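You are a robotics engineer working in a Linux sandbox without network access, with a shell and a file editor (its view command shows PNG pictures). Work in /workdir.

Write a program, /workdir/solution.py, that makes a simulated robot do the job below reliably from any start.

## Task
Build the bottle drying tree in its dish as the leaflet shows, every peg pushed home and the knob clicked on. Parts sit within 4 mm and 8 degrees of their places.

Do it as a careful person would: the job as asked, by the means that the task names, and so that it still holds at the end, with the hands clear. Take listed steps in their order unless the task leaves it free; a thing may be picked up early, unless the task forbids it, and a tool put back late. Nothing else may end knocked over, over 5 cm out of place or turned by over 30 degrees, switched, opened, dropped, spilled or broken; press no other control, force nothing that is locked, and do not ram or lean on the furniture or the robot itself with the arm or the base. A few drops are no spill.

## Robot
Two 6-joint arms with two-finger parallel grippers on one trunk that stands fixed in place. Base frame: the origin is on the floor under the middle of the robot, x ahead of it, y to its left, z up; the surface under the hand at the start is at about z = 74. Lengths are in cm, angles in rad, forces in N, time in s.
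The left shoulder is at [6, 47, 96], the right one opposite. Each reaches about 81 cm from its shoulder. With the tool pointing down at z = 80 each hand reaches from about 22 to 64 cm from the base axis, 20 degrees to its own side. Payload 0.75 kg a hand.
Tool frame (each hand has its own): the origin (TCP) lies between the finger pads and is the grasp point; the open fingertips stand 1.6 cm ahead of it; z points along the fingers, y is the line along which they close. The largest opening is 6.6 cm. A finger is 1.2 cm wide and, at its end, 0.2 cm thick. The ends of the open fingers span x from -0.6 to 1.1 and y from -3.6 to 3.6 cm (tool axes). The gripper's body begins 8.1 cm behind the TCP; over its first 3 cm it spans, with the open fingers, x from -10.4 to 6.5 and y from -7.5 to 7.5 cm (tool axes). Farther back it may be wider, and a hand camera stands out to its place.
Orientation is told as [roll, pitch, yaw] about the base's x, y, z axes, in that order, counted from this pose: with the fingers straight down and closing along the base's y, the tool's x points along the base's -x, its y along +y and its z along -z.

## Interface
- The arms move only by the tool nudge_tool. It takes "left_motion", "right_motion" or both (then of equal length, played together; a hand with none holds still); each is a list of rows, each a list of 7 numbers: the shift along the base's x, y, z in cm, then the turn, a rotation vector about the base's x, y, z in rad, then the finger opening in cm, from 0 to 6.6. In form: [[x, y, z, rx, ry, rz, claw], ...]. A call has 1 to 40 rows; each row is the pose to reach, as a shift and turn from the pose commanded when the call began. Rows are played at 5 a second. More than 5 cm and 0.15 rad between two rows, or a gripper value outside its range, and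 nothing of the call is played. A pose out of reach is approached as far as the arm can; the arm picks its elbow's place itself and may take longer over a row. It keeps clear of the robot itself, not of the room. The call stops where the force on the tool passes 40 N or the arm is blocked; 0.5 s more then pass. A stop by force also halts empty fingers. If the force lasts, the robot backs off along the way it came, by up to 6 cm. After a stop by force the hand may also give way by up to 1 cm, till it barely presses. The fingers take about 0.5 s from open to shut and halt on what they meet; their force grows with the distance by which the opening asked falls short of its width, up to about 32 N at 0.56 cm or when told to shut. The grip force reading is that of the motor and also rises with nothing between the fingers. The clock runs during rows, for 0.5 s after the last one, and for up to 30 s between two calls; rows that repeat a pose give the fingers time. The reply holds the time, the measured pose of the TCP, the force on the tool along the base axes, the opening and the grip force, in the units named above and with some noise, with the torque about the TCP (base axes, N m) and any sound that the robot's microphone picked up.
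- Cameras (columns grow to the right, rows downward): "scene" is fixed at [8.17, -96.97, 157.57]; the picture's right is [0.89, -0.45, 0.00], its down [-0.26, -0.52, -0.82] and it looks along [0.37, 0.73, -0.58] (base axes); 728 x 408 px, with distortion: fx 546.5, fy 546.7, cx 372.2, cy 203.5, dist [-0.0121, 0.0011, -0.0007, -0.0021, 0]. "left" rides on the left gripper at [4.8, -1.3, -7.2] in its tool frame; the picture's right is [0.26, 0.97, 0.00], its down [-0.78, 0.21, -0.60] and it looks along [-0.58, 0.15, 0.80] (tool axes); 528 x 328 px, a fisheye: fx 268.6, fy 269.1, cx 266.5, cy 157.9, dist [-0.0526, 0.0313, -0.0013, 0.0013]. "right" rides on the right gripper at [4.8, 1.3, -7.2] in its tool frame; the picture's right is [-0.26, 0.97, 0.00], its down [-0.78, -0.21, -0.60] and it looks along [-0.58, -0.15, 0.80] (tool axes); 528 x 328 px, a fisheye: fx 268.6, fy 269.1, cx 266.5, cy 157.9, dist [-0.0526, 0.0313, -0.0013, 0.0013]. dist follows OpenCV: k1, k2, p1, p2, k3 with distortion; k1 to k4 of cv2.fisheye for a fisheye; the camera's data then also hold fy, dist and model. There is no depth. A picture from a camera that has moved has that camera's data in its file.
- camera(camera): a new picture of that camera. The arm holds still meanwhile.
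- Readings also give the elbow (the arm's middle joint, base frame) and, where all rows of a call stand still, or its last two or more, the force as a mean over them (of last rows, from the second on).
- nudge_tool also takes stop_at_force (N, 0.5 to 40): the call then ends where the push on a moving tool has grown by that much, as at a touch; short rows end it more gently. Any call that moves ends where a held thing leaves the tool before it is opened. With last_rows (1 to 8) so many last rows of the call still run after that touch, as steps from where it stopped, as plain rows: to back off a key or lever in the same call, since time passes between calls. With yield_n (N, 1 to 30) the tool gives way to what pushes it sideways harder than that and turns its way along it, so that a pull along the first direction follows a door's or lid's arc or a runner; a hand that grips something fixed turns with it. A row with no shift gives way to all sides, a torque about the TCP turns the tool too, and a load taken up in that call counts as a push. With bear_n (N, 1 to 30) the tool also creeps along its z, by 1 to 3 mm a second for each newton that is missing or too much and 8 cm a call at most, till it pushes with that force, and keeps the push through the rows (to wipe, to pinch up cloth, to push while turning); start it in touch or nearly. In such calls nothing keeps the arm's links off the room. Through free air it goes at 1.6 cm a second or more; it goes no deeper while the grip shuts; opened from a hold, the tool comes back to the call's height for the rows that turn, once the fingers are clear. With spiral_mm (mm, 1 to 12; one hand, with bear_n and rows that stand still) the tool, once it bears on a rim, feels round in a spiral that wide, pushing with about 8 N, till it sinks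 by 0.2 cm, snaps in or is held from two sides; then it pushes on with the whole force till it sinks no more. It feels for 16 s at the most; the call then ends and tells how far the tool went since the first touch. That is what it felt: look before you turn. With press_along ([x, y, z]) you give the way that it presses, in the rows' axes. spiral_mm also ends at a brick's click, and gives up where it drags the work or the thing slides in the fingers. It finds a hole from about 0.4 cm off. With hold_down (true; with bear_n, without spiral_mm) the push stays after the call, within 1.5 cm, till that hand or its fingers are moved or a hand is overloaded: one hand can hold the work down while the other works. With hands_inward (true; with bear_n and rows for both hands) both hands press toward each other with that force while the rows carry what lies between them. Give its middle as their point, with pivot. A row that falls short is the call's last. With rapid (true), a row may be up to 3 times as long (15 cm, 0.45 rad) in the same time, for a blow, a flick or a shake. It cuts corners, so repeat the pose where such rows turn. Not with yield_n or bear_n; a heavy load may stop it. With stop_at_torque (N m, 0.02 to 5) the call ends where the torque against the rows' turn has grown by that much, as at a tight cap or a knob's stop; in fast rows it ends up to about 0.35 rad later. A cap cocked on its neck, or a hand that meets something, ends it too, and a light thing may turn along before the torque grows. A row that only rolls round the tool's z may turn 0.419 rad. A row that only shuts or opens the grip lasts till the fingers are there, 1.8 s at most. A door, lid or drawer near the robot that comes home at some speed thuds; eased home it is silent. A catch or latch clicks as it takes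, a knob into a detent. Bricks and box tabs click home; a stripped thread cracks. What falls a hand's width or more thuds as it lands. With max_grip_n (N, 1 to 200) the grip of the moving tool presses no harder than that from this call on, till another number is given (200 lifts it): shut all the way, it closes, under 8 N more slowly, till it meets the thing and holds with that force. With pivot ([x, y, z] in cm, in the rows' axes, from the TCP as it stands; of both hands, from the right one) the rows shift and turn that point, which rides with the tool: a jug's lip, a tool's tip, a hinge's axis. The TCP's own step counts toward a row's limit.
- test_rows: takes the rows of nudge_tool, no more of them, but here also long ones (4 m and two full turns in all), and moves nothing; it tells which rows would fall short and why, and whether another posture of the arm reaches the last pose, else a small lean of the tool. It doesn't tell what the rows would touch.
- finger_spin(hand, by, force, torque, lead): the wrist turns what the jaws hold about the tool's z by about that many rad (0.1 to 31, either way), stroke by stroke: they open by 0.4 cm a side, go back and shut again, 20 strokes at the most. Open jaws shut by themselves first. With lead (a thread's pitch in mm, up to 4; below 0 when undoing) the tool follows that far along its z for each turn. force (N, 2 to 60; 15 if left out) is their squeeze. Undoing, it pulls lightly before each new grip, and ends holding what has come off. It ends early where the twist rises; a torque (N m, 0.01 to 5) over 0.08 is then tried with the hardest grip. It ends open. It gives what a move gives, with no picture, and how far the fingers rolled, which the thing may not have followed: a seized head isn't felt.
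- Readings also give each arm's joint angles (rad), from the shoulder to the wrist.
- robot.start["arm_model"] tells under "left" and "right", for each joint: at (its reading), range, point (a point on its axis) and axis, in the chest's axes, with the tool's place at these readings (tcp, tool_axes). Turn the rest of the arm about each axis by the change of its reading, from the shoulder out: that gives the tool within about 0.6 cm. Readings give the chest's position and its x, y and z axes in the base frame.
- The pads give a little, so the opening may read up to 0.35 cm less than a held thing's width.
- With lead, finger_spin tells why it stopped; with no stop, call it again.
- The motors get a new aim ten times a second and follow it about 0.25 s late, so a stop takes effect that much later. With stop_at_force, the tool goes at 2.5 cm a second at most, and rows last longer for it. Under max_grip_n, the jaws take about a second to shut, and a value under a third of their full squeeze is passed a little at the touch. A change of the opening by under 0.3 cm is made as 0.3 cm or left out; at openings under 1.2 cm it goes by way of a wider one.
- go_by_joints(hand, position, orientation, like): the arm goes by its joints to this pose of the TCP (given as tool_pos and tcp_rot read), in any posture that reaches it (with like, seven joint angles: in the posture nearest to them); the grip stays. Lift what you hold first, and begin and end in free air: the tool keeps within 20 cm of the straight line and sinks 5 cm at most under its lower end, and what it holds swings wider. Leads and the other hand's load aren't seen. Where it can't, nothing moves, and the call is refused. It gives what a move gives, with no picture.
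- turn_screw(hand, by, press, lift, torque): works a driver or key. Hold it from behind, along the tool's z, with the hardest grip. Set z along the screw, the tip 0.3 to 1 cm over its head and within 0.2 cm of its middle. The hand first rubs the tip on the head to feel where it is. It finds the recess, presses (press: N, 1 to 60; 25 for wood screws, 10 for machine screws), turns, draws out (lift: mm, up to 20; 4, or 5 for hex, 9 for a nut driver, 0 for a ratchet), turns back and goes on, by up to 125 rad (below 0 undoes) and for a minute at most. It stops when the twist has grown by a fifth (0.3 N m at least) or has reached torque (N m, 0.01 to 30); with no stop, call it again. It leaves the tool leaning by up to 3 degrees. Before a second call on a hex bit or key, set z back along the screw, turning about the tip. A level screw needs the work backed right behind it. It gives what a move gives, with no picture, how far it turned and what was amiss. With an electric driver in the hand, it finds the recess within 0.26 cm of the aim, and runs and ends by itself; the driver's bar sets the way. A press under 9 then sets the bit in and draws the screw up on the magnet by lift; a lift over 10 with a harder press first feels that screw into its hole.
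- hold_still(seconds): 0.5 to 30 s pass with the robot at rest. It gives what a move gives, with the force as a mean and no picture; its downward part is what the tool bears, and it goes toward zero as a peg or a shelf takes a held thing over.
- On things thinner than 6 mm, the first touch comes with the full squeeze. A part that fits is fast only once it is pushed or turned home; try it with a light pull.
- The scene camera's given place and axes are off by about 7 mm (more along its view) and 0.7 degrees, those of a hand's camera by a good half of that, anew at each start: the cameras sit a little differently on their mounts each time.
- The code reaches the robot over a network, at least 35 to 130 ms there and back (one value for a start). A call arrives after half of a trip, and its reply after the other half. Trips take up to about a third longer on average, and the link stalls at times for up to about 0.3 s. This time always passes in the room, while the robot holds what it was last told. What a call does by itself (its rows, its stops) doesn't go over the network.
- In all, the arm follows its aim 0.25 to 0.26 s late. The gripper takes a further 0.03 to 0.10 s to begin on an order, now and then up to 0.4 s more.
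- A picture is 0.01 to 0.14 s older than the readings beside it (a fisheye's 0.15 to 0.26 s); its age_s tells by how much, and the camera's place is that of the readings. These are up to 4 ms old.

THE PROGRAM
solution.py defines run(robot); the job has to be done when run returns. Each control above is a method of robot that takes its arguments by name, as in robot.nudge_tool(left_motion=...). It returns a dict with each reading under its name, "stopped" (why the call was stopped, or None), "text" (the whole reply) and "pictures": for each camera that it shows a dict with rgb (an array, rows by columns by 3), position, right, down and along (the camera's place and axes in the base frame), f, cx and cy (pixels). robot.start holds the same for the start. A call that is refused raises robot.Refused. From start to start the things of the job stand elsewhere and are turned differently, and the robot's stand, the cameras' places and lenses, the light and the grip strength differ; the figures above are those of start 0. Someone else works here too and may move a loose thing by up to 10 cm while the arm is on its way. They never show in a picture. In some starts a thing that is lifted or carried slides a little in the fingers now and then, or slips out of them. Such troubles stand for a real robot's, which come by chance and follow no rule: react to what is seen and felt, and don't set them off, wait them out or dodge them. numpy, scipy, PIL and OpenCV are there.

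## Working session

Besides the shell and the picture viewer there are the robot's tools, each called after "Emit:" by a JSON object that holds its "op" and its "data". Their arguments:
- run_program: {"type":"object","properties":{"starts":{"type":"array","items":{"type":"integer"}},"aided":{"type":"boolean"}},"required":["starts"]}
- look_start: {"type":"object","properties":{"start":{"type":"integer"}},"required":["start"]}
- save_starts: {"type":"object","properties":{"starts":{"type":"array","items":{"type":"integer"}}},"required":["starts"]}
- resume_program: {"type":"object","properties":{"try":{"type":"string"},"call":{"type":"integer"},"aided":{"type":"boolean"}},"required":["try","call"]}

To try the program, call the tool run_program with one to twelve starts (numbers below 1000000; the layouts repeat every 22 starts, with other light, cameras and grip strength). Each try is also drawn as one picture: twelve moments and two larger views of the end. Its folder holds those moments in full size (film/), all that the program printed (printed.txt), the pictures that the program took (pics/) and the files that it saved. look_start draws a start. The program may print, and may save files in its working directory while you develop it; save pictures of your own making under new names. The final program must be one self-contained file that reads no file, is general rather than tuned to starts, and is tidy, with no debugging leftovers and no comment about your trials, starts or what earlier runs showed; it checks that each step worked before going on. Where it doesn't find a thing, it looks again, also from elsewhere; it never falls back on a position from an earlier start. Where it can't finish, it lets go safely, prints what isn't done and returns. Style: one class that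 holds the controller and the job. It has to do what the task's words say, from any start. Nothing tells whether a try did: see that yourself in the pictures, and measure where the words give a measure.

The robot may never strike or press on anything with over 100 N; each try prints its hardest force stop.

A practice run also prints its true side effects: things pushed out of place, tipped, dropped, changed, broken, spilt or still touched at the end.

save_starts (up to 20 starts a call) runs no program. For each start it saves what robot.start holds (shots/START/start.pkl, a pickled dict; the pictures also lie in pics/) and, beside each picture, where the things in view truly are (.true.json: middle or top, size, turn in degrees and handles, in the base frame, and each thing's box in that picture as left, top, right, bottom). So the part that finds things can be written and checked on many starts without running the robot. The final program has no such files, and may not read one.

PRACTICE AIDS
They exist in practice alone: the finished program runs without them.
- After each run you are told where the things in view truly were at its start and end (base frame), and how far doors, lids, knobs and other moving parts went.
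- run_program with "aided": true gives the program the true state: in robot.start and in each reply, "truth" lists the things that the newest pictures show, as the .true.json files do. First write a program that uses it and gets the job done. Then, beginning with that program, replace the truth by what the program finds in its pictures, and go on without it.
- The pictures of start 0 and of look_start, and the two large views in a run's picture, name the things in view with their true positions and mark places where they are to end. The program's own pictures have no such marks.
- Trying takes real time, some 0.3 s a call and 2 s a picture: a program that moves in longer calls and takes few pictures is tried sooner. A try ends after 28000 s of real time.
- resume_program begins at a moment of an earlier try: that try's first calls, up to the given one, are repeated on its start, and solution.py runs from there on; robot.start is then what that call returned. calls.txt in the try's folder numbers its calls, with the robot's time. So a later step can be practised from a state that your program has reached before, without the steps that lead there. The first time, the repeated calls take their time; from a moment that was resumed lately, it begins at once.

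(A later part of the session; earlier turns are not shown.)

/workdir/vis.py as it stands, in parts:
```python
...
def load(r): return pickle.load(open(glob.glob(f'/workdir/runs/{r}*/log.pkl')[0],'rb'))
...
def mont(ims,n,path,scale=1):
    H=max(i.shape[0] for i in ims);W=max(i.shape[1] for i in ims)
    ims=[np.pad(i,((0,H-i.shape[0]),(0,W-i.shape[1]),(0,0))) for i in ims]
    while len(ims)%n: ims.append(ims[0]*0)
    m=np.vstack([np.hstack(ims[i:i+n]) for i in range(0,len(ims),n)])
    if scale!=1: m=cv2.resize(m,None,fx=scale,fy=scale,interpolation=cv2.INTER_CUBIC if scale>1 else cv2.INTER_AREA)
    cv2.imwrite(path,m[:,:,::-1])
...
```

```bash
cd /workdir; cat src/20_eyes.py src/dev.py x1.py
```

```text
    # ---------------------------------------------------------------- pictures

    @staticmethod
    def given_camera(picture):
        u, _, v = np.linalg.svd(np.column_stack([picture["right"], picture["down"], picture["along"]]))
        return pose(u @ v, picture["position"])

    @staticmethod
    def true_mount(arm):
        return nudged(arm.mount, arm.errors[12:18])

    def camera(self, view):
        return self.true_tool(view.arm, view.q) @ self.true_mount(view.arm)

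    @staticmethod
    def pixels(view, points):
        """Where points in the camera's frame show in the fisheye picture."""
        lens, k = view.lens, view.lens["dist"]
        radius = np.hypot(points[..., 0], points[..., 1]) + 1e-9
        angle = np.arctan2(radius, points[..., 2])
        square = np.minimum(angle, 1.4) ** 2
        scale = angle * (1 + square * (k[0] + square * (k[1] + square * (k[2] + square * k[3])))) / radius
        return points[..., :2] * scale[..., None] * [lens["f"], lens["fy"]] + [lens["cx"], lens["cy"]]

    @staticmethod
    def sample(image, places):
        places = np.asarray(places, np.float32)
        return cv2.remap(image, places, None, cv2.INTER_LINEAR, borderMode=cv2.BORDER_CONSTANT)

    def look(self, arm):
        picture = self.robot.camera(camera=arm.name)["pictures"][arm.name]
        return self.new_view(arm, picture, self.width(arm))

    def new_view(self, arm, picture, width):
        """A picture with its edge and colour maps."""
        q = self.solve(arm, self.given_camera(picture) @ inverse(arm.mount))
        if arm.seen_at is not None:
            keep = np.exp(-0.05 - abs(q - arm.seen_at) / 0.15)
            slots = np.arange(arm.slot + 6, arm.slot + 12)
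            arm.errors[6:12] *= keep
            self.doubt[slots] *= keep[:, None]
            self.doubt[:, slots] *= keep
            self.doubt[slots, slots] += (1 - keep ** 2) * WOBBLE ** 2
        arm.seen_at = q
        image = cv2.GaussianBlur(picture["rgb"].astype(np.float32), (0, 0), 0.6)
        logs = np.log(image + 12)
        gx, gy = (cv2.Sobel(logs, -1, *order, scale=1 / 8) for order in ((1, 0), (0, 1)))
        xx, xy, yy = (gx * gx).sum(2), (gx * gy).sum(2), (gy * gy).sum(2)
        slant = cv2.GaussianBlur(np.dstack([xx - yy, 2 * xy]) / (xx + yy + 0.006)[..., None], (0, 0), 0.8)
        red, green, blue = np.moveaxis(logs, 2, 0)
        colour = {"red": np.clip((red - 2 * green + blue - 0.15) / 0.25, 0, 1),
                  "teal": np.clip((green - red - 0.05) / 0.2, 0, 1), "cream": blue}
        view = Record(arm=arm, q=q, lens=picture, width=width, image=image, slant=slant, colour=colour)
        view.clear = self.clear_of_fingers(view)
        return view

    @staticmethod
    def finger_lines(width):
        """Points on the three straight sides of each finger's outline, and their tangents."""
        points, tangents = [], []
        for side in (-1, 1):
            y = width / 2
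            for a, b, count in (([-1.98, y + 0.485, -3.38], [-0.2, y, 1.62], 20),
                                ([-0.2, y, 1.62], [0.78, y, 1.62], 10),
                                ([0.78, y + 0.19, 1.62], [1.375, y + 1.505, -1.38], 20)):
                a, b = np.multiply(a, [1, side, 1]), np.multiply(b, [1, side, 1])
                points.append(a + np.linspace(0.1, 0.9, count)[:, None] * (b - a))
                tangents.append(np.tile(side * unit(b - a), (count, 1)))
        return np.vstack(points), np.vstack(tangents)

    def clear_of_fingers(self, view):
        clear = np.zeros(view.image.shape[:2], np.uint8)
        clear[3:-3, 3:-3] = 1
        tip = [(-0.2, 0, 1.62), (0.78, 0, 1.62), (0.78, 0.19, 1.62)]
        root = [(-1.98, 0.48, -3.4), (1.8, 0.48, -3.4), (1.65, 2.1, -2.7)]
        heel = [(-3.2, 0.8, -7), (2.2, 0.6, -7), (1.7, 3.6, -3), (-1.7, 4.2, -3.2), (2.2, 4.6, -5), (-2, 4.6, -7)]
        share = np.linspace(0, 1, 5)[:, None, None, None]
        for side in (-1, 1):
            for corners in (tip + root, root + heel):
                corners = (np.array(corners) + [0, view.width / 2, 0]) * [1, side, 1]
                points = (corners[:, None] * share + corners[None] * (1 - share)).reshape(-1, 3)
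                outline = self.pixels(view, carry(inverse(self.true_mount(view.arm)), points))
                cv2.fillConvexPoly(clear, cv2.convexHull(np.round(outline).astype(np.int32)), 0)
        return cv2.erode(clear, np.ones((7, 7), np.uint8)).astype(np.float32)

    def normals(self, view, points, tangents):
        places = self.pixels(view, points)
        along = self.pixels(view, points + 0.02 * tangents) - places
        length = np.linalg.norm(along, axis=1) + 1e-9
        return places, np.c_[-along[:, 1], along[:, 0]] / length[:, None], length / 0.02

    def nearest_edges(self, view, places, normals, reach):
        """For each place, the offset along its normal of the likeliest edge, and that edge's strength."""
        offsets = np.arange(-reach - 1, reach + 1.01, 0.5)
        lines = places[:, None] + normals[:, None] * offsets[:, None]
        along = np.c_[-normals[:, 1], normals[:, 0]][:, None]
        profile = sum(self.sample(view.image, lines + k * along) for k in (-1, 0, 1)) / 3
        slope = np.linalg.norm(profile[:, 2:] - profile[:, :-2], axis=2)
        middle, offsets = slope[:, 1:-1], offsets[2:-2]
        merit = np.sqrt(middle) * (middle >= slope[:, 2:]) * (middle > slope[:, :-2]) * np.exp(-(offsets / reach) ** 2)
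        best, rows = merit.argmax(1), np.arange(len(places))
        a, b, c = (slope[rows, best + k] for k in range(3))
        return offsets[best] + 0.25 * (a - c) / np.minimum(a - 2 * b + c, -1e-6), b * (merit.max(1) > 0)

    def align(self, view, outline, frame, spread, reaches, guess=np.zeros(6)):
        """Fits a model's edges to the picture.

        outline(frame) gives the visible edge points and tangents in the model's own frame, frame is the
        model's expected pose in the camera's frame and spread the covariance of that. Returns the twist
        that fits, its information, and the share of points that lie on an edge.
        """
        twist, prior = np.array(guess, float), np.linalg.inv(spread)
        for reach in reaches:
            placed = nudged(frame, twist)
            points, tangents = outline(placed)
            if len(points) < 12:
                return None
            places, normals, _ = self.normals(view, carry(placed, points), tangents @ placed[:3, :3].T)
            offsets, strength = self.nearest_edges(view, places, normals, reach)
            targets = places + normals * offsets[:, None]
            for _ in range(3):
                placed = nudged(frame, twist)
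                seen = carry(placed, points)
                places = self.pixels(view, seen)
                misses = ((targets - places) * normals).sum(1)
                slope = np.stack([((self.pixels(view, seen + 1e-3 * e) - places) * normals).sum(1) * 1e3
                                  for e in np.eye(3)], 1)
                slope = np.c_[np.cross(seen - placed[:3, 3], slope), slope]
                weights = np.clip((strength - 3) / 12, 0, 1) / (1 + (3 * misses / reach) ** 2) / (0.4 * reach) ** 2
                information = slope.T @ (slope * weights[:, None])
                evidence = slope.T @ (weights * misses) + information @ twist
                twist = np.linalg.solve(information + prior, evidence)
        return Record(twist=twist, information=information, evidence=evidence, places=places, count=len(places),
                      share=np.mean((abs(misses) < 1.0) & (strength > 5)))

    def absorb(self, slope, fit, noise):
        """Kalman update of the arms' errors and the parts' poses from one fit."""
        linked = self.doubt @ slope.T
        gain = linked @ np.linalg.inv(np.eye(6) + fit.information @ (slope @ linked + noise))
        change = gain @ fit.evidence
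        self.doubt -= gain @ fit.information @ linked.T
        self.doubt = (self.doubt + self.doubt.T) / 2
        for arm in self.arms.values():
            arm.errors += change[arm.slot:arm.slot + 21]
        for part in self.parts:
            part.frame = nudged(part.frame, change[part.slot:part.slot + 6])

    def find_fingers(self, view):
        """Learns from the outline of the open fingers how the camera sits on the hand."""
        arm = view.arm
        points, tangents = self.finger_lines(view.width)
        frame = inverse(self.true_mount(arm))
        seen = carry(frame, points)
        _, normals, _ = self.normals(view, seen, tangents @ frame[:3, :3].T)
        axis = np.arange(-1.3, 1.31, 0.08)
        shifts = np.stack(np.meshgrid(axis, axis, axis[::2]), -1).reshape(-1, 3)
        places = self.pixels(view, seen + shifts[:, None])
        light = np.log(view.image.sum(2) + 30)
        contrast = np.clip(self.sample(light, places - 2.5 * normals) - self.sample(light, places + 2.5 * normals),
                           -1.2, 1.2).sum(1)
        slope = np.zeros((6, len(self.doubt)))
        lever = np.cross(np.eye(3), -self.true_mount(arm)[:3, 3]).T
        slope[:, arm.slot + 12:arm.slot + 18] = -np.kron(np.eye(2), frame[:3, :3]) @ np.block(
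            [[np.eye(3), np.zeros((3, 3))], [lever, np.eye(3)]])
        noise = np.diag(np.repeat([0.002, 0.03], 3) ** 2)
        fit = self.align(view, lambda _: (points, tangents), frame, slope @ self.doubt @ slope.T + noise,
                         (5, 4, 3, 2, 2), np.r_[0, 0, 0, shifts[contrast.argmax()]])
        if fit.share < 0.8:
            return False
        self.absorb(slope, fit, noise)
        view.clear = self.clear_of_fingers(view)
        return True

    # ---------------------------------------------------------------- parts

    def new_part(self, kind, frame):
        part = Record(kind=kind, frame=frame, slot=len(self.doubt), state="loose", sightings=0, rack=kind == "peg")
        self.doubt = np.pad(self.doubt, (0, 6))
        self.parts.append(part)
        self.forget(part)
        return part

    def forget(self, part, spread=None):
        """Drops all that ties a part's pose to earlier pictures; it stands upright on the board."""
        if spread is None:
            lean = 0.02 if part.kind == "peg" else 0.003
            spread = [lean, lean, 1.0, 3.0, 3.0, 0.03]
        slots = np.arange(part.slot, part.slot + 6)
        self.doubt[slots] = 0
        self.doubt[:, slots] = 0
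        self.doubt[slots, slots] = np.square(spread)

    def solids(self, part):
        return SHAPES[part.kind] + (SHAPES["holder"] if part.rack else [])

    def place_of(self, part):
        for arm in self.arms.values():
            if arm.load and arm.load.part is part:
                return self.tool(arm) @ self.true_mount(arm) @ arm.load.frame
        return part.frame

    def outliner(self, view, part):
        """The function that gives a part's visible edges for a pose in the camera's frame."""
        to_camera = inverse(self.camera(view))
        others = [(other, to_camera @ self.place_of(other)) for other in self.parts
                  if other is not part and other.state != "lost"]

        def outline(frame):
            eye = inverse(frame)[:3, 3]
            step = np.clip(np.linalg.norm(eye - UP * BOUNDS[part.kind][0]) / 100, 0.1, 0.3)
            points, tangents = map(np.vstack, zip(*(edges(solid, eye, step) for solid in self.solids(part))))
            seen = carry(frame, points)
            places, _, stretch = self.normals(view, seen, tangents @ frame[:3, :3].T)
            shown = (self.sample(view.clear, places[None])[0] > 0.99) & (stretch * np.linalg.norm(seen, axis=1) > 60)
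            for blocker, placed in [(part, frame)] + others:
                height, radius = BOUNDS[blocker.kind]
                middle, rays = carry(placed, UP * height), seen / np.linalg.norm(seen, axis=1)[:, None]
                near = np.flatnonzero(shown & (np.linalg.norm(np.cross(rays, middle), axis=1) < radius))
                if len(near):
                    sight = carry(inverse(placed), seen[near, None] - rays[near, None] * SIGHT_STEPS[:, None])
                    for solid in self.solids(blocker):
                        shown[near] &= ~contains(solid, sight).any(1)
            return points[shown], tangents[shown]

        return outline

    def sweep(self, view, outline, frame, spread, spins):
        """The twist, out of shifts across the picture and spins about the part's axis, that fits best."""
        distance = np.linalg.norm(frame[:3, 3])
        ray = frame[:3, 3] / distance
        across = np.linalg.svd(ray[None])[2][1:]
        sideways = across @ spread[3:, 3:] @ across.T + np.eye(2) * (distance / 270) ** 2
        limit = min(3.2 * np.sqrt(np.linalg.eigvalsh(sideways)[1]), distance / 5)
        axis = np.arange(0, limit, max(distance / 200, limit / 22))
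        grid = np.stack(np.meshgrid(*[np.r_[-axis[:0:-1], axis]] * 2), -1).reshape(-1, 2)
        surprise = (grid @ np.linalg.inv(sideways) * grid).sum(1)
        shifts, surprise = grid[surprise < 12] @ across, surprise[surprise < 12]
        best, twist = -np.inf, np.zeros(6)
        for spin in spins:
            spun = nudged(frame, np.r_[frame[:3, 2] * spin, 0, 0, 0])
            points, tangents = outline(spun)
            if len(points) < 12:
                continue
            seen = carry(spun, points)
            places, normals, _ = self.normals(view, seen, tangents @ spun[:3, :3].T)
            middle = seen.mean(0)
            moved = places + (self.pixels(view, middle + shifts) - self.pixels(view, middle))[:, None]
            wanted = np.c_[normals[:, 0] ** 2 - normals[:, 1] ** 2, 2 * normals[:, 0] * normals[:, 1]]
            merit = (self.sample(view.slant * view.clear[..., None], moved) * wanted).sum(2).mean(1) - 0.004 * surprise
            if merit.max() > best:
                best, twist = merit.max(), np.r_[frame[:3, 2] * spin, shifts[merit.argmax()]]
        return twist

    def fit_part(self, view, part):
        """Fits a standing or built part near where it is expected."""
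        arm, camera = view.arm, self.camera(view)
        origin, tool = part.frame[:3, 3], self.true_tool(arm, view.q)
        joints = self.jacobian(arm, view.q + arm.errors[:6], origin)
        spin = np.vstack([tool[:3, :3], np.cross(tool[:3, :3].T, origin - camera[:3, 3]).T])
        slope = np.zeros((6, len(self.doubt)))
        slope[:, arm.slot:arm.slot + 15] = -np.hstack([joints, joints, spin])
        slope[3:, arm.slot + 15:arm.slot + 21] = -np.hstack([tool[:3, :3], np.eye(3)])
        slope[:, part.slot:part.slot + 6] = np.eye(6)
        slope = np.kron(np.eye(2), camera[:3, :3].T) @ slope
        frame = inverse(camera) @ part.frame
        noise = np.diag(np.repeat([0.004, 0.001 * np.linalg.norm(frame[:3, 3])], 3) ** 2)
        noise[3:, 3:] += 0.005 ** 2 * np.outer(frame[:3, 3], frame[:3, 3])
        spread = slope @ self.doubt @ slope.T + noise
        doubt = np.sqrt(frame[:3, 2] @ spread[:3, :3] @ frame[:3, 2]) if part.kind in ("hub", "dish") else 0
        spins = np.arange(0, min(3 * doubt + 0.01, 0.8), 0.11)
        outline = self.outliner(view, part)
        guess = self.sweep(view, outline, frame, spread, np.r_[-spins[:0:-1], spins])
        fit = self.align(view, outline, frame, spread, (5, 3.5, 2.5, 2, 2), guess)
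        if fit:
            fit.slope, fit.noise = slope, noise
            fit.surprise = fit.twist @ np.linalg.solve(spread, fit.twist)
        return fit

    def track(self, view, part, least=40):
        """Updates a part's pose, and the arm's calibration, from a picture. False if it doesn't show."""
        fit = self.fit_part(view, part)
        if not fit or fit.count < least or fit.share < 0.55 or fit.surprise > 40:
            return False
        self.absorb(fit.slope, fit, fit.noise)
        part.sightings += 1
        return True

    def spot(self, view, kind):
        """Places on the board, best first, where the colours suggest an upright part of this kind."""
        colour, levels, gap = {
            "dish": ("red", [(1.0, 7.5), (1.0, 4.0)], 3.5), "hub": ("red", [(1.0, 1.2), (3.0, 1.2), (5.0, 1.2)], 3.5),
            "cup": ("teal", [(3.6, 2.2), (2.5, 1.0)], 1.6), "knob": ("cream", [(2.3, 0.9)], 1.3),
            "peg": ("cream", [(3.0, 0.2), (4.5, 0.2), (6.0, 0.2), (7.5, 0.2)], 1.1)}[kind]
        camera = self.camera(view)
        cell = 0.3 if colour == "cream" else 0.6
        ground = np.stack(np.meshgrid(np.arange(19, 72, cell), np.arange(-42, 42, cell) + camera[1, 3], [BOARD]), -1)[:, :, 0]
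        away = (ground - camera[:3, 3]) * [1, 1, 0]
        away /= np.linalg.norm(away, axis=2, keepdims=True) + 1e-9
        aside = np.cross(UP, away)
        layers = np.dstack([view.colour[colour], view.clear])

        def at(height, radius, angle):
            points = ground + UP * height + radius * (np.cos(angle) * aside + np.sin(angle) * away)
            return np.moveaxis(self.sample(layers, self.pixels(view, carry(inverse(camera), points))), 2, 0)

        merit, shown, count = 0, 0, 0
        for height, radius in levels:
            for angle in np.arange(0, 6.2, np.pi if kind == "peg" else np.pi / 4):
                inside, inside_clear = at(height, radius, angle)
                outside, outside_clear = at(height, levels[0][1] + gap, angle)
                weight = inside_clear * outside_clear
                merit, shown, count = merit + weight * np.clip(inside - outside, -1, 0.8), shown + weight, count + 1
        merit = (merit / np.maximum(shown, 0.7 * count)).astype(np.float32)
        size = 2 * int(2.0 / cell) + 1
        merit = cv2.GaussianBlur(merit, (0, 0), 0.8)
        peaks = (merit == cv2.dilate(merit, np.ones((size, size), np.uint8))) & (merit > 0.33)
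        return ground[peaks][np.argsort(-merit[peaks])]


import pickle,os,time,traceback
np.set_printoptions(precision=2,suppress=True,linewidth=170)
class Spy:
    def __init__(s,robot):
        s.r=robot; s.start=robot.start; s.Refused=robot.Refused; s.n=0; s.log=[]
    def __getattr__(s,k):
        f=getattr(s.r,k)
        def g(**kw):
            o=f(**kw); s.n+=1; s.log.append((s.n,k,kw,o)); return o
        return g
class Dev(TreeBuilder):
    def __init__(s,robot):
        super().__init__(Spy(robot)); s.nv=0; os.makedirs('ov',exist_ok=True); os.makedirs('st',exist_ok=True); s.out=open('dev.txt','w'); s.fits=[]
    def say(s,*a): print('[%d %.0f]'%(s.robot.n,s.reading['t']),*a,file=s.out,flush=True)
    def note(s,reply):
        super().note(reply)
        ex={k:v for k,v in reply.items() if k not in s.robot.start and k not in('truth',) and 'allow a turn' not in k}
        if reply['stopped'] or ex: s.say('  !!',reply['stopped'],ex)
    def show(s,arm,tag=''):
        h=arm.name; s.say(tag,h,s.tool(arm)[:3,3],'lag',np.round((s.aimed(arm)-s.joints(arm))*1000),'F',s.reading[h+'_wrist_force'],'w',s.width(arm),s.reading[h+'_grasp_force'])
    def new_view(s,arm,picture,width):
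        v=super().new_view(arm,picture,width); v.n=s.robot.n; v.ov=picture['rgb'].copy(); return v
    def mark(s,v,places,ok):
        if not hasattr(v,'big'): v.big=cv2.resize(v.ov,None,fx=2,fy=2,interpolation=cv2.INTER_CUBIC)
        for p in places: cv2.circle(v.big,(int(p[0]*2+1),int(p[1]*2+1)),1,(0,255,0) if ok else (0,128,255),-1)
        cv2.imwrite('ov/%04d.jpg'%v.n,v.big[::-1,::-1,::-1])
    def fit_part(s,v,part):
        s.lastfit=super().fit_part(v,part); return s.lastfit
    def track(s,v,part,*a,**k):
        old=part.frame; ok=super().track(v,part,*a,**k); f=s.lastfit
        if f is not None:
            s.mark(v,f.places,ok)
            if ok or part.sightings: s.say('  track',v.arm.name[0],part.kind,part.slot,ok,'n',f.count,'sh %.2f su %.1f'%(f.share,f.surprise),part.frame[:3,3],'yaw %.1f tilt %.1f'%(np.degrees(heading(part.frame)),np.degrees(np.arccos(min(1,part.frame[2,2])))),'d',part.frame[:3,3]-old[:3,3])
        return ok
    def checkpoint(s,name):
        d={k:v for k,v in s.__dict__.items() if k not in('robot','out','lastfit','fits','reading')}
        pickle.dump((s.robot.n,d),open(f'st/{name}.pkl','wb')); s.say('checkpoint',name)
    def restore(s,path):
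        s.robot.n,d=pickle.load(open(path,'rb')); s.__dict__.update(d)
    def finish(s):
        pickle.dump(s.robot.log,open('log.pkl','wb'))
    def go(s,arm,T):
        q=s.joints_for(arm,T); p=s.through(arm,[q+s.lag(arm,q,np.sign(q-s.joints(arm)))]); return s.play({arm.name:p+p[-1:]})
    def eye(s,arm,target,R,d):
        m=s.true_mount(arm); return pose(R,np.array(target)-R@(m[:3,3]+m[:3,2]*d))
def run(robot):
    s=Dev(robot)
    try: job(s)
    except Exception: s.say(traceback.format_exc()); print(traceback.format_exc())
    s.finish()
def job(s):
    L,R=s.arms['left'],s.arms['right']
    for a in (L,R):
        s.say(s.find_fingers(s.new_view(a,s.robot.start['pictures'][a.name],6.6)),a.errors[12:18]); s.take_aim(a)
    for t in s.robot.start['truth']:
        k=t['name'].split()[-1]; p=s.new_part(k,pose(about_z(np.radians(t['yaw'])),[*t['centre'][:2],75])); s.forget(p,[.003,.003,.02,.05,.05,.02])
    def near(k,x,y): return min([p for p in s.parts if p.kind==k],key=lambda p:np.hypot(*(p.frame[:2,3]-[x,y])))
    def see(a,kinds=('hub','peg')):
        v=s.look(a)
        for k in kinds:
            for p in s.parts:
                if p.kind==k and p.state=='loose' and np.linalg.norm(p.frame[:3,3]-s.camera(v)[:3,3])<32: s.track(v,p)
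        return v
    s.go(L,pose(hand_turn(-.3),[33,24,98]));see(L)
    s.go(L,pose(hand_turn(-.9),[33,22,90]));see(L)
    s.go(L,pose(hand_turn(-1.57,.9),[38,16,100]))
    s.go(R,pose(hand_turn(.3),[33,-22,96]));see(R)
    s.go(R,pose(hand_turn(.9),[33,-14,92]));v=see(R)
    for k in('cup','knob'):
        c=s.spot(v,k); s.say(k,c[:4])
    s.say(L.errors,R.errors)
    def pick(p,h,yaw,op,f=200):
        G=lambda dz:pose(hand_turn(yaw),p.frame[:3,3]+UP*(h+dz)-hand_turn(yaw)[:,0]*.3)
        R.opening=op; s.go(R,G(9)); s.go(R,G(3)); v=s.look(R); s.track(v,p); s.settle(R,G(2),-UP); s.show(R,'hover'); v=s.look(R); s.track(v,p)
        s.settle(R,G(2),-UP); s.advance(R,-UP*2); s.say('miss',twist_between(s.tool(R),G(0))); s.look(R); s.grip(R,0,f); s.show(R,'gripped'); s.look(R); T=s.tool(R)
        s.slide(R,shifted(T,UP*4),.6); s.slide(R,shifted(T,UP*14)); s.show(R,'lifted'); s.look(R)
        for lean,z in ((0,100),(.7,99),(1.3,99)):
            s.go(R,pose(hand_turn(1.3,lean),[38,1,z])); s.look(L); s.robot.log[-1][2]['tag']=p.kind
        s.go(R,shifted(T,UP*14)); s.settle(R,shifted(T,UP*2.5),-UP); s.advance(R,-UP*2.5); s.show(R,'down'); s.grip(R,op); s.slide(R,shifted(T,UP*10))
    h=near('hub',41,-18); pick(h,7.2,.785,4)
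    pick(near('peg',34,-29),7.2,.6,3.5)
    for k,hh,op in(('cup',5.4,3),('knob',2.6,5)):
        s.go(R,pose(hand_turn(.3),[30,-12,97])); v=s.look(R)
        for c in s.spot(v,k)[:6]:
            if min(np.linalg.norm(c-p.frame[:3,3]) for p in s.parts)<4: continue
            p=s.new_part(k,pose(place=c)); s.track(v,p); s.say(k,c,s.lastfit and s.lastfit.share); break
        pick(p,hh,1.2 if k=='knob' else .6,op)
```

```bash
cd /workdir; cat vis.py; ls runs/006_start13 runs/006_start13/ov runs/006_start13/pics | head -120; python3 -c "
import pickle
L=pickle.load(open('runs/006_start13/log.pkl','rb'))
for n,c,k,o in L:
    if c=='camera': print(n,k)
print(L[21][3]['text'])
print(L[-1][3]['text'])
"
```

```text
import numpy as np,cv2,pickle,sys,glob
from base import *
def load(r): return pickle.load(open(glob.glob(f'/workdir/runs/{r}*/log.pkl')[0],'rb'))
def pics(L,tag=None): return [(l,l['o']['pictures'][l['cam']]) for l in L if 'cam' in l and (tag is None or l['tag']==tag)]
def mont(ims,n,path,scale=1):
    H=max(i.shape[0] for i in ims);W=max(i.shape[1] for i in ims)
    ims=[np.pad(i,((0,H-i.shape[0]),(0,W-i.shape[1]),(0,0))) for i in ims]
    while len(ims)%n: ims.append(ims[0]*0)
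    m=np.vstack([np.hstack(ims[i:i+n]) for i in range(0,len(ims),n)])
    if scale!=1: m=cv2.resize(m,None,fx=scale,fy=scale,interpolation=cv2.INTER_CUBIC if scale>1 else cv2.INTER_AREA)
    cv2.imwrite(path,m[:,:,::-1])
def ray(P,uv):
    uv=np.array(uv,float).reshape(-1,1,2); K=np.array([[P['f'],0,P['cx']],[0,P['fy'],P['cy']],[0,0,1]])
    x=(cv2.fisheye.undistortPoints(uv,K,np.array(P['dist'])) if P['model']=='fisheye' else cv2.undistortPoints(uv,K,np.array(P['dist']))).reshape(-1,2)
    return np.c_[x,np.ones(len(x))]@np.array([P['right'],P['down'],P['along']])
def onz(P,uv,z):
    r=ray(P,uv); return P['position']+r*((z-P['position'][2])/r[:,2:3])
runs/006_start13:
calls.txt
dev.txt
film
film.png
log.pkl
ov
pics
printed.txt
solution.py
st

runs/006_start13/ov:
0004.jpg
0006.jpg
0009.jpg
0011.jpg
0014.jpg
0018.jpg
0042.jpg
0046.jpg
0071.jpg
0074.jpg
0078.jpg
0102.jpg
0105.jpg

runs/006_start13/pics:
000_left.json
000_left.png
000_right.json
000_right.png
000_scene.json
000_scene.png
004_left.json
004_left.png
007_left.json
007_left.png
011_right.json
011_right.png
013_right.json
013_right.png
017_right.json
017_right.png
022_right.json
022_right.png
025_right.json
025_right.png
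028_right.json
028_right.png
031_right.json
031_right.png
034_left.json
034_left.png
036_left.json
036_left.png
038_left.json
038_left.png
051_right.json
051_right.png
056_right.json
056_right.png
062_right.json
062_right.png
065_right.json
065_right.png
068_right.json
068_right.png
071_left.json
071_left.png
073_left.json
073_left.png
075_left.json
075_left.png
088_right.json
088_right.png
091_right.json
091_right.png
096_right.json
096_right.png
102_right.json
102_right.png
105_right.json
105_right.png
108_right.json
108_right.png
111_left.json
111_left.png
113_left.json
113_left.png
115_left.json
115_left.png
125_right.json
125_right.png
128_right.json
128_right.png
4 {'camera': 'left'}
6 {'camera': 'left'}
9 {'camera': 'right'}
11 {'camera': 'right'}
14 {'camera': 'right'}
18 {'camera': 'right'}
21 {'camera': 'right'}
23 {'camera': 'right'}
26 {'camera': 'right'}
28 {'camera': 'left', 'tag': 'hub'}
30 {'camera': 'left', 'tag': 'hub'}
32 {'camera': 'left', 'tag': 'hub'}
42 {'camera': 'right'}
46 {'camera': 'right'}
51 {'camera': 'right'}
53 {'camera': 'right'}
56 {'camera': 'right'}
58 {'camera': 'left', 'tag': 'peg'}
60 {'camera': 'left', 'tag': 'peg'}
62 {'camera': 'left', 'tag': 'peg'}
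71 {'camera': 'right'}
74 {'camera': 'right'}
78 {'camera': 'right'}
83 {'camera': 'right'}
85 {'camera': 'right'}
88 {'camera': 'right'}
90 {'camera': 'left', 'tag': 'cup'}
92 {'camera': 'left', 'tag': 'cup'}
94 {'camera': 'left', 'tag': 'cup'}
102 {'camera': 'right'}
105 {'camera': 'right'}
t: 27.3
left_tool_pos: [38.09, 16.19, 99.99]
left_tcp_rot: [-0.045, -0.868, -1.536]
left_wrist_force: [1.2, 0.3, -0.4]
left_mean force: [0.81, -0.72, -0.94]
left_ft_torque: [-0.03, 0.02, 0.04]
left_width: 6.59
left_grasp_force: 0.0
left_joint angles: [0.447, 0.093, 0.0, 1.906, 0.988, 0.986, -1.623]
left_elbow: [13.81, 43.2, 125.3]
right_tool_pos: [41.63, -18.2, 82.12]
right_tcp_rot: [-0.018, -0.014, 0.813]
right_wrist_force: [0.0, -0.6, 4.5]
right_mean force: [0.12, 0.38, 2.76]
right_ft_torque: [-0.01, -0.06, 0.05]
right_width: 1.49
right_grasp_force: 32.7
right_joint angles: [0.686, 0.539, 0.0, 1.618, -0.019, 0.969, -0.117]
right_elbow: [21.89, -34.0, 118.69]
right joints allow a turn about the tool's z of: [3.142, -2.967]
chest position: [-0.01, 0.01, 96.0]
chest axes: [[1.0, 0.0, 0.0001], [0.0, 1.0, 0.0], [-0.0001, 0.0, 1.0]]
t: 161.7
left_tool_pos: [38.2, 16.26, 100.4]
left_tcp_rot: [-0.03, -0.874, -1.546]
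left_wrist_force: [0.5, -0.1, -0.2]
left_ft_torque: [0.03, -0.01, 0.03]
left_width: 6.59
left_grasp_force: 0.1
left_joint angles: [0.443, 0.086, 0.0, 1.902, 0.99, 0.986, -1.627]
left_elbow: [13.7, 43.4, 125.41]
right_tool_pos: [54.81, -11.94, 79.16]
right_tcp_rot: [-0.01, 0.016, 1.229]
right_wrist_force: [-8.3, -4.0, 2.6]
right_ft_torque: [-0.05, -0.07, -0.02]
right_width: 5.02
right_grasp_force: 0.0
right_joint angles: [0.628, 1.234, 0.0, 0.375, -0.017, 1.539, -0.6]
right_elbow: [30.52, -29.19, 100.3]
right hand out of reach, approached as far as the arm can: row 5 (row 5: joint 2 at its end (1 is at the shoulder); short by 0.5 cm and 0.0 rad)
right joints allow a turn about the tool's z of: [3.665, -2.443]
chest position: [-0.02, 0.01, 96.0]
chest axes: [[1.0, 0.0, 0.0001], [0.0, 1.0, 0.0], [-0.0001, 0.0, 1.0]]
```

View /workdir/runs/006_start13/film.png

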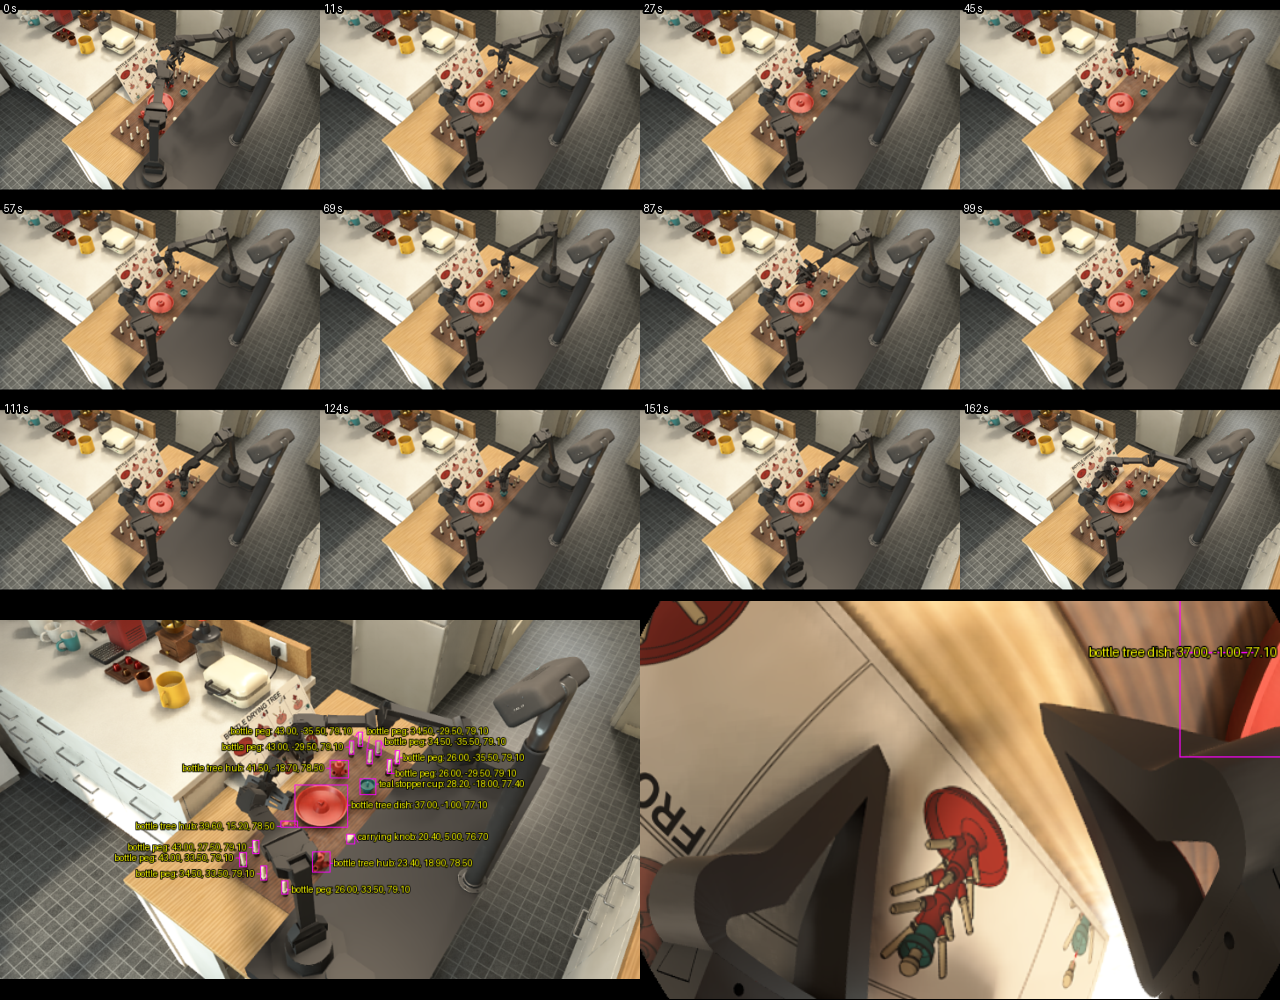

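```bash
cd /workdir; python3 -c "
import pickle,vis,numpy as np
L=pickle.load(open('runs/006_start13/log.pkl','rb'))
ims=[o['pictures']['left']['rgb'][::-1,::-1] for n,c,k,o in L if c=='camera' and 'tag' in k]
vis.mont(ims,3,'v/a.png',1.0)
ims=[o['pictures']['right']['rgb'][::-1,::-1] for n,c,k,o in L if c=='camera' and n in(21,23,26,51,53,56,83,85,88)]
vis.mont(ims,3,'v/b.png',1.0)
"
```

```text
(no output)
```

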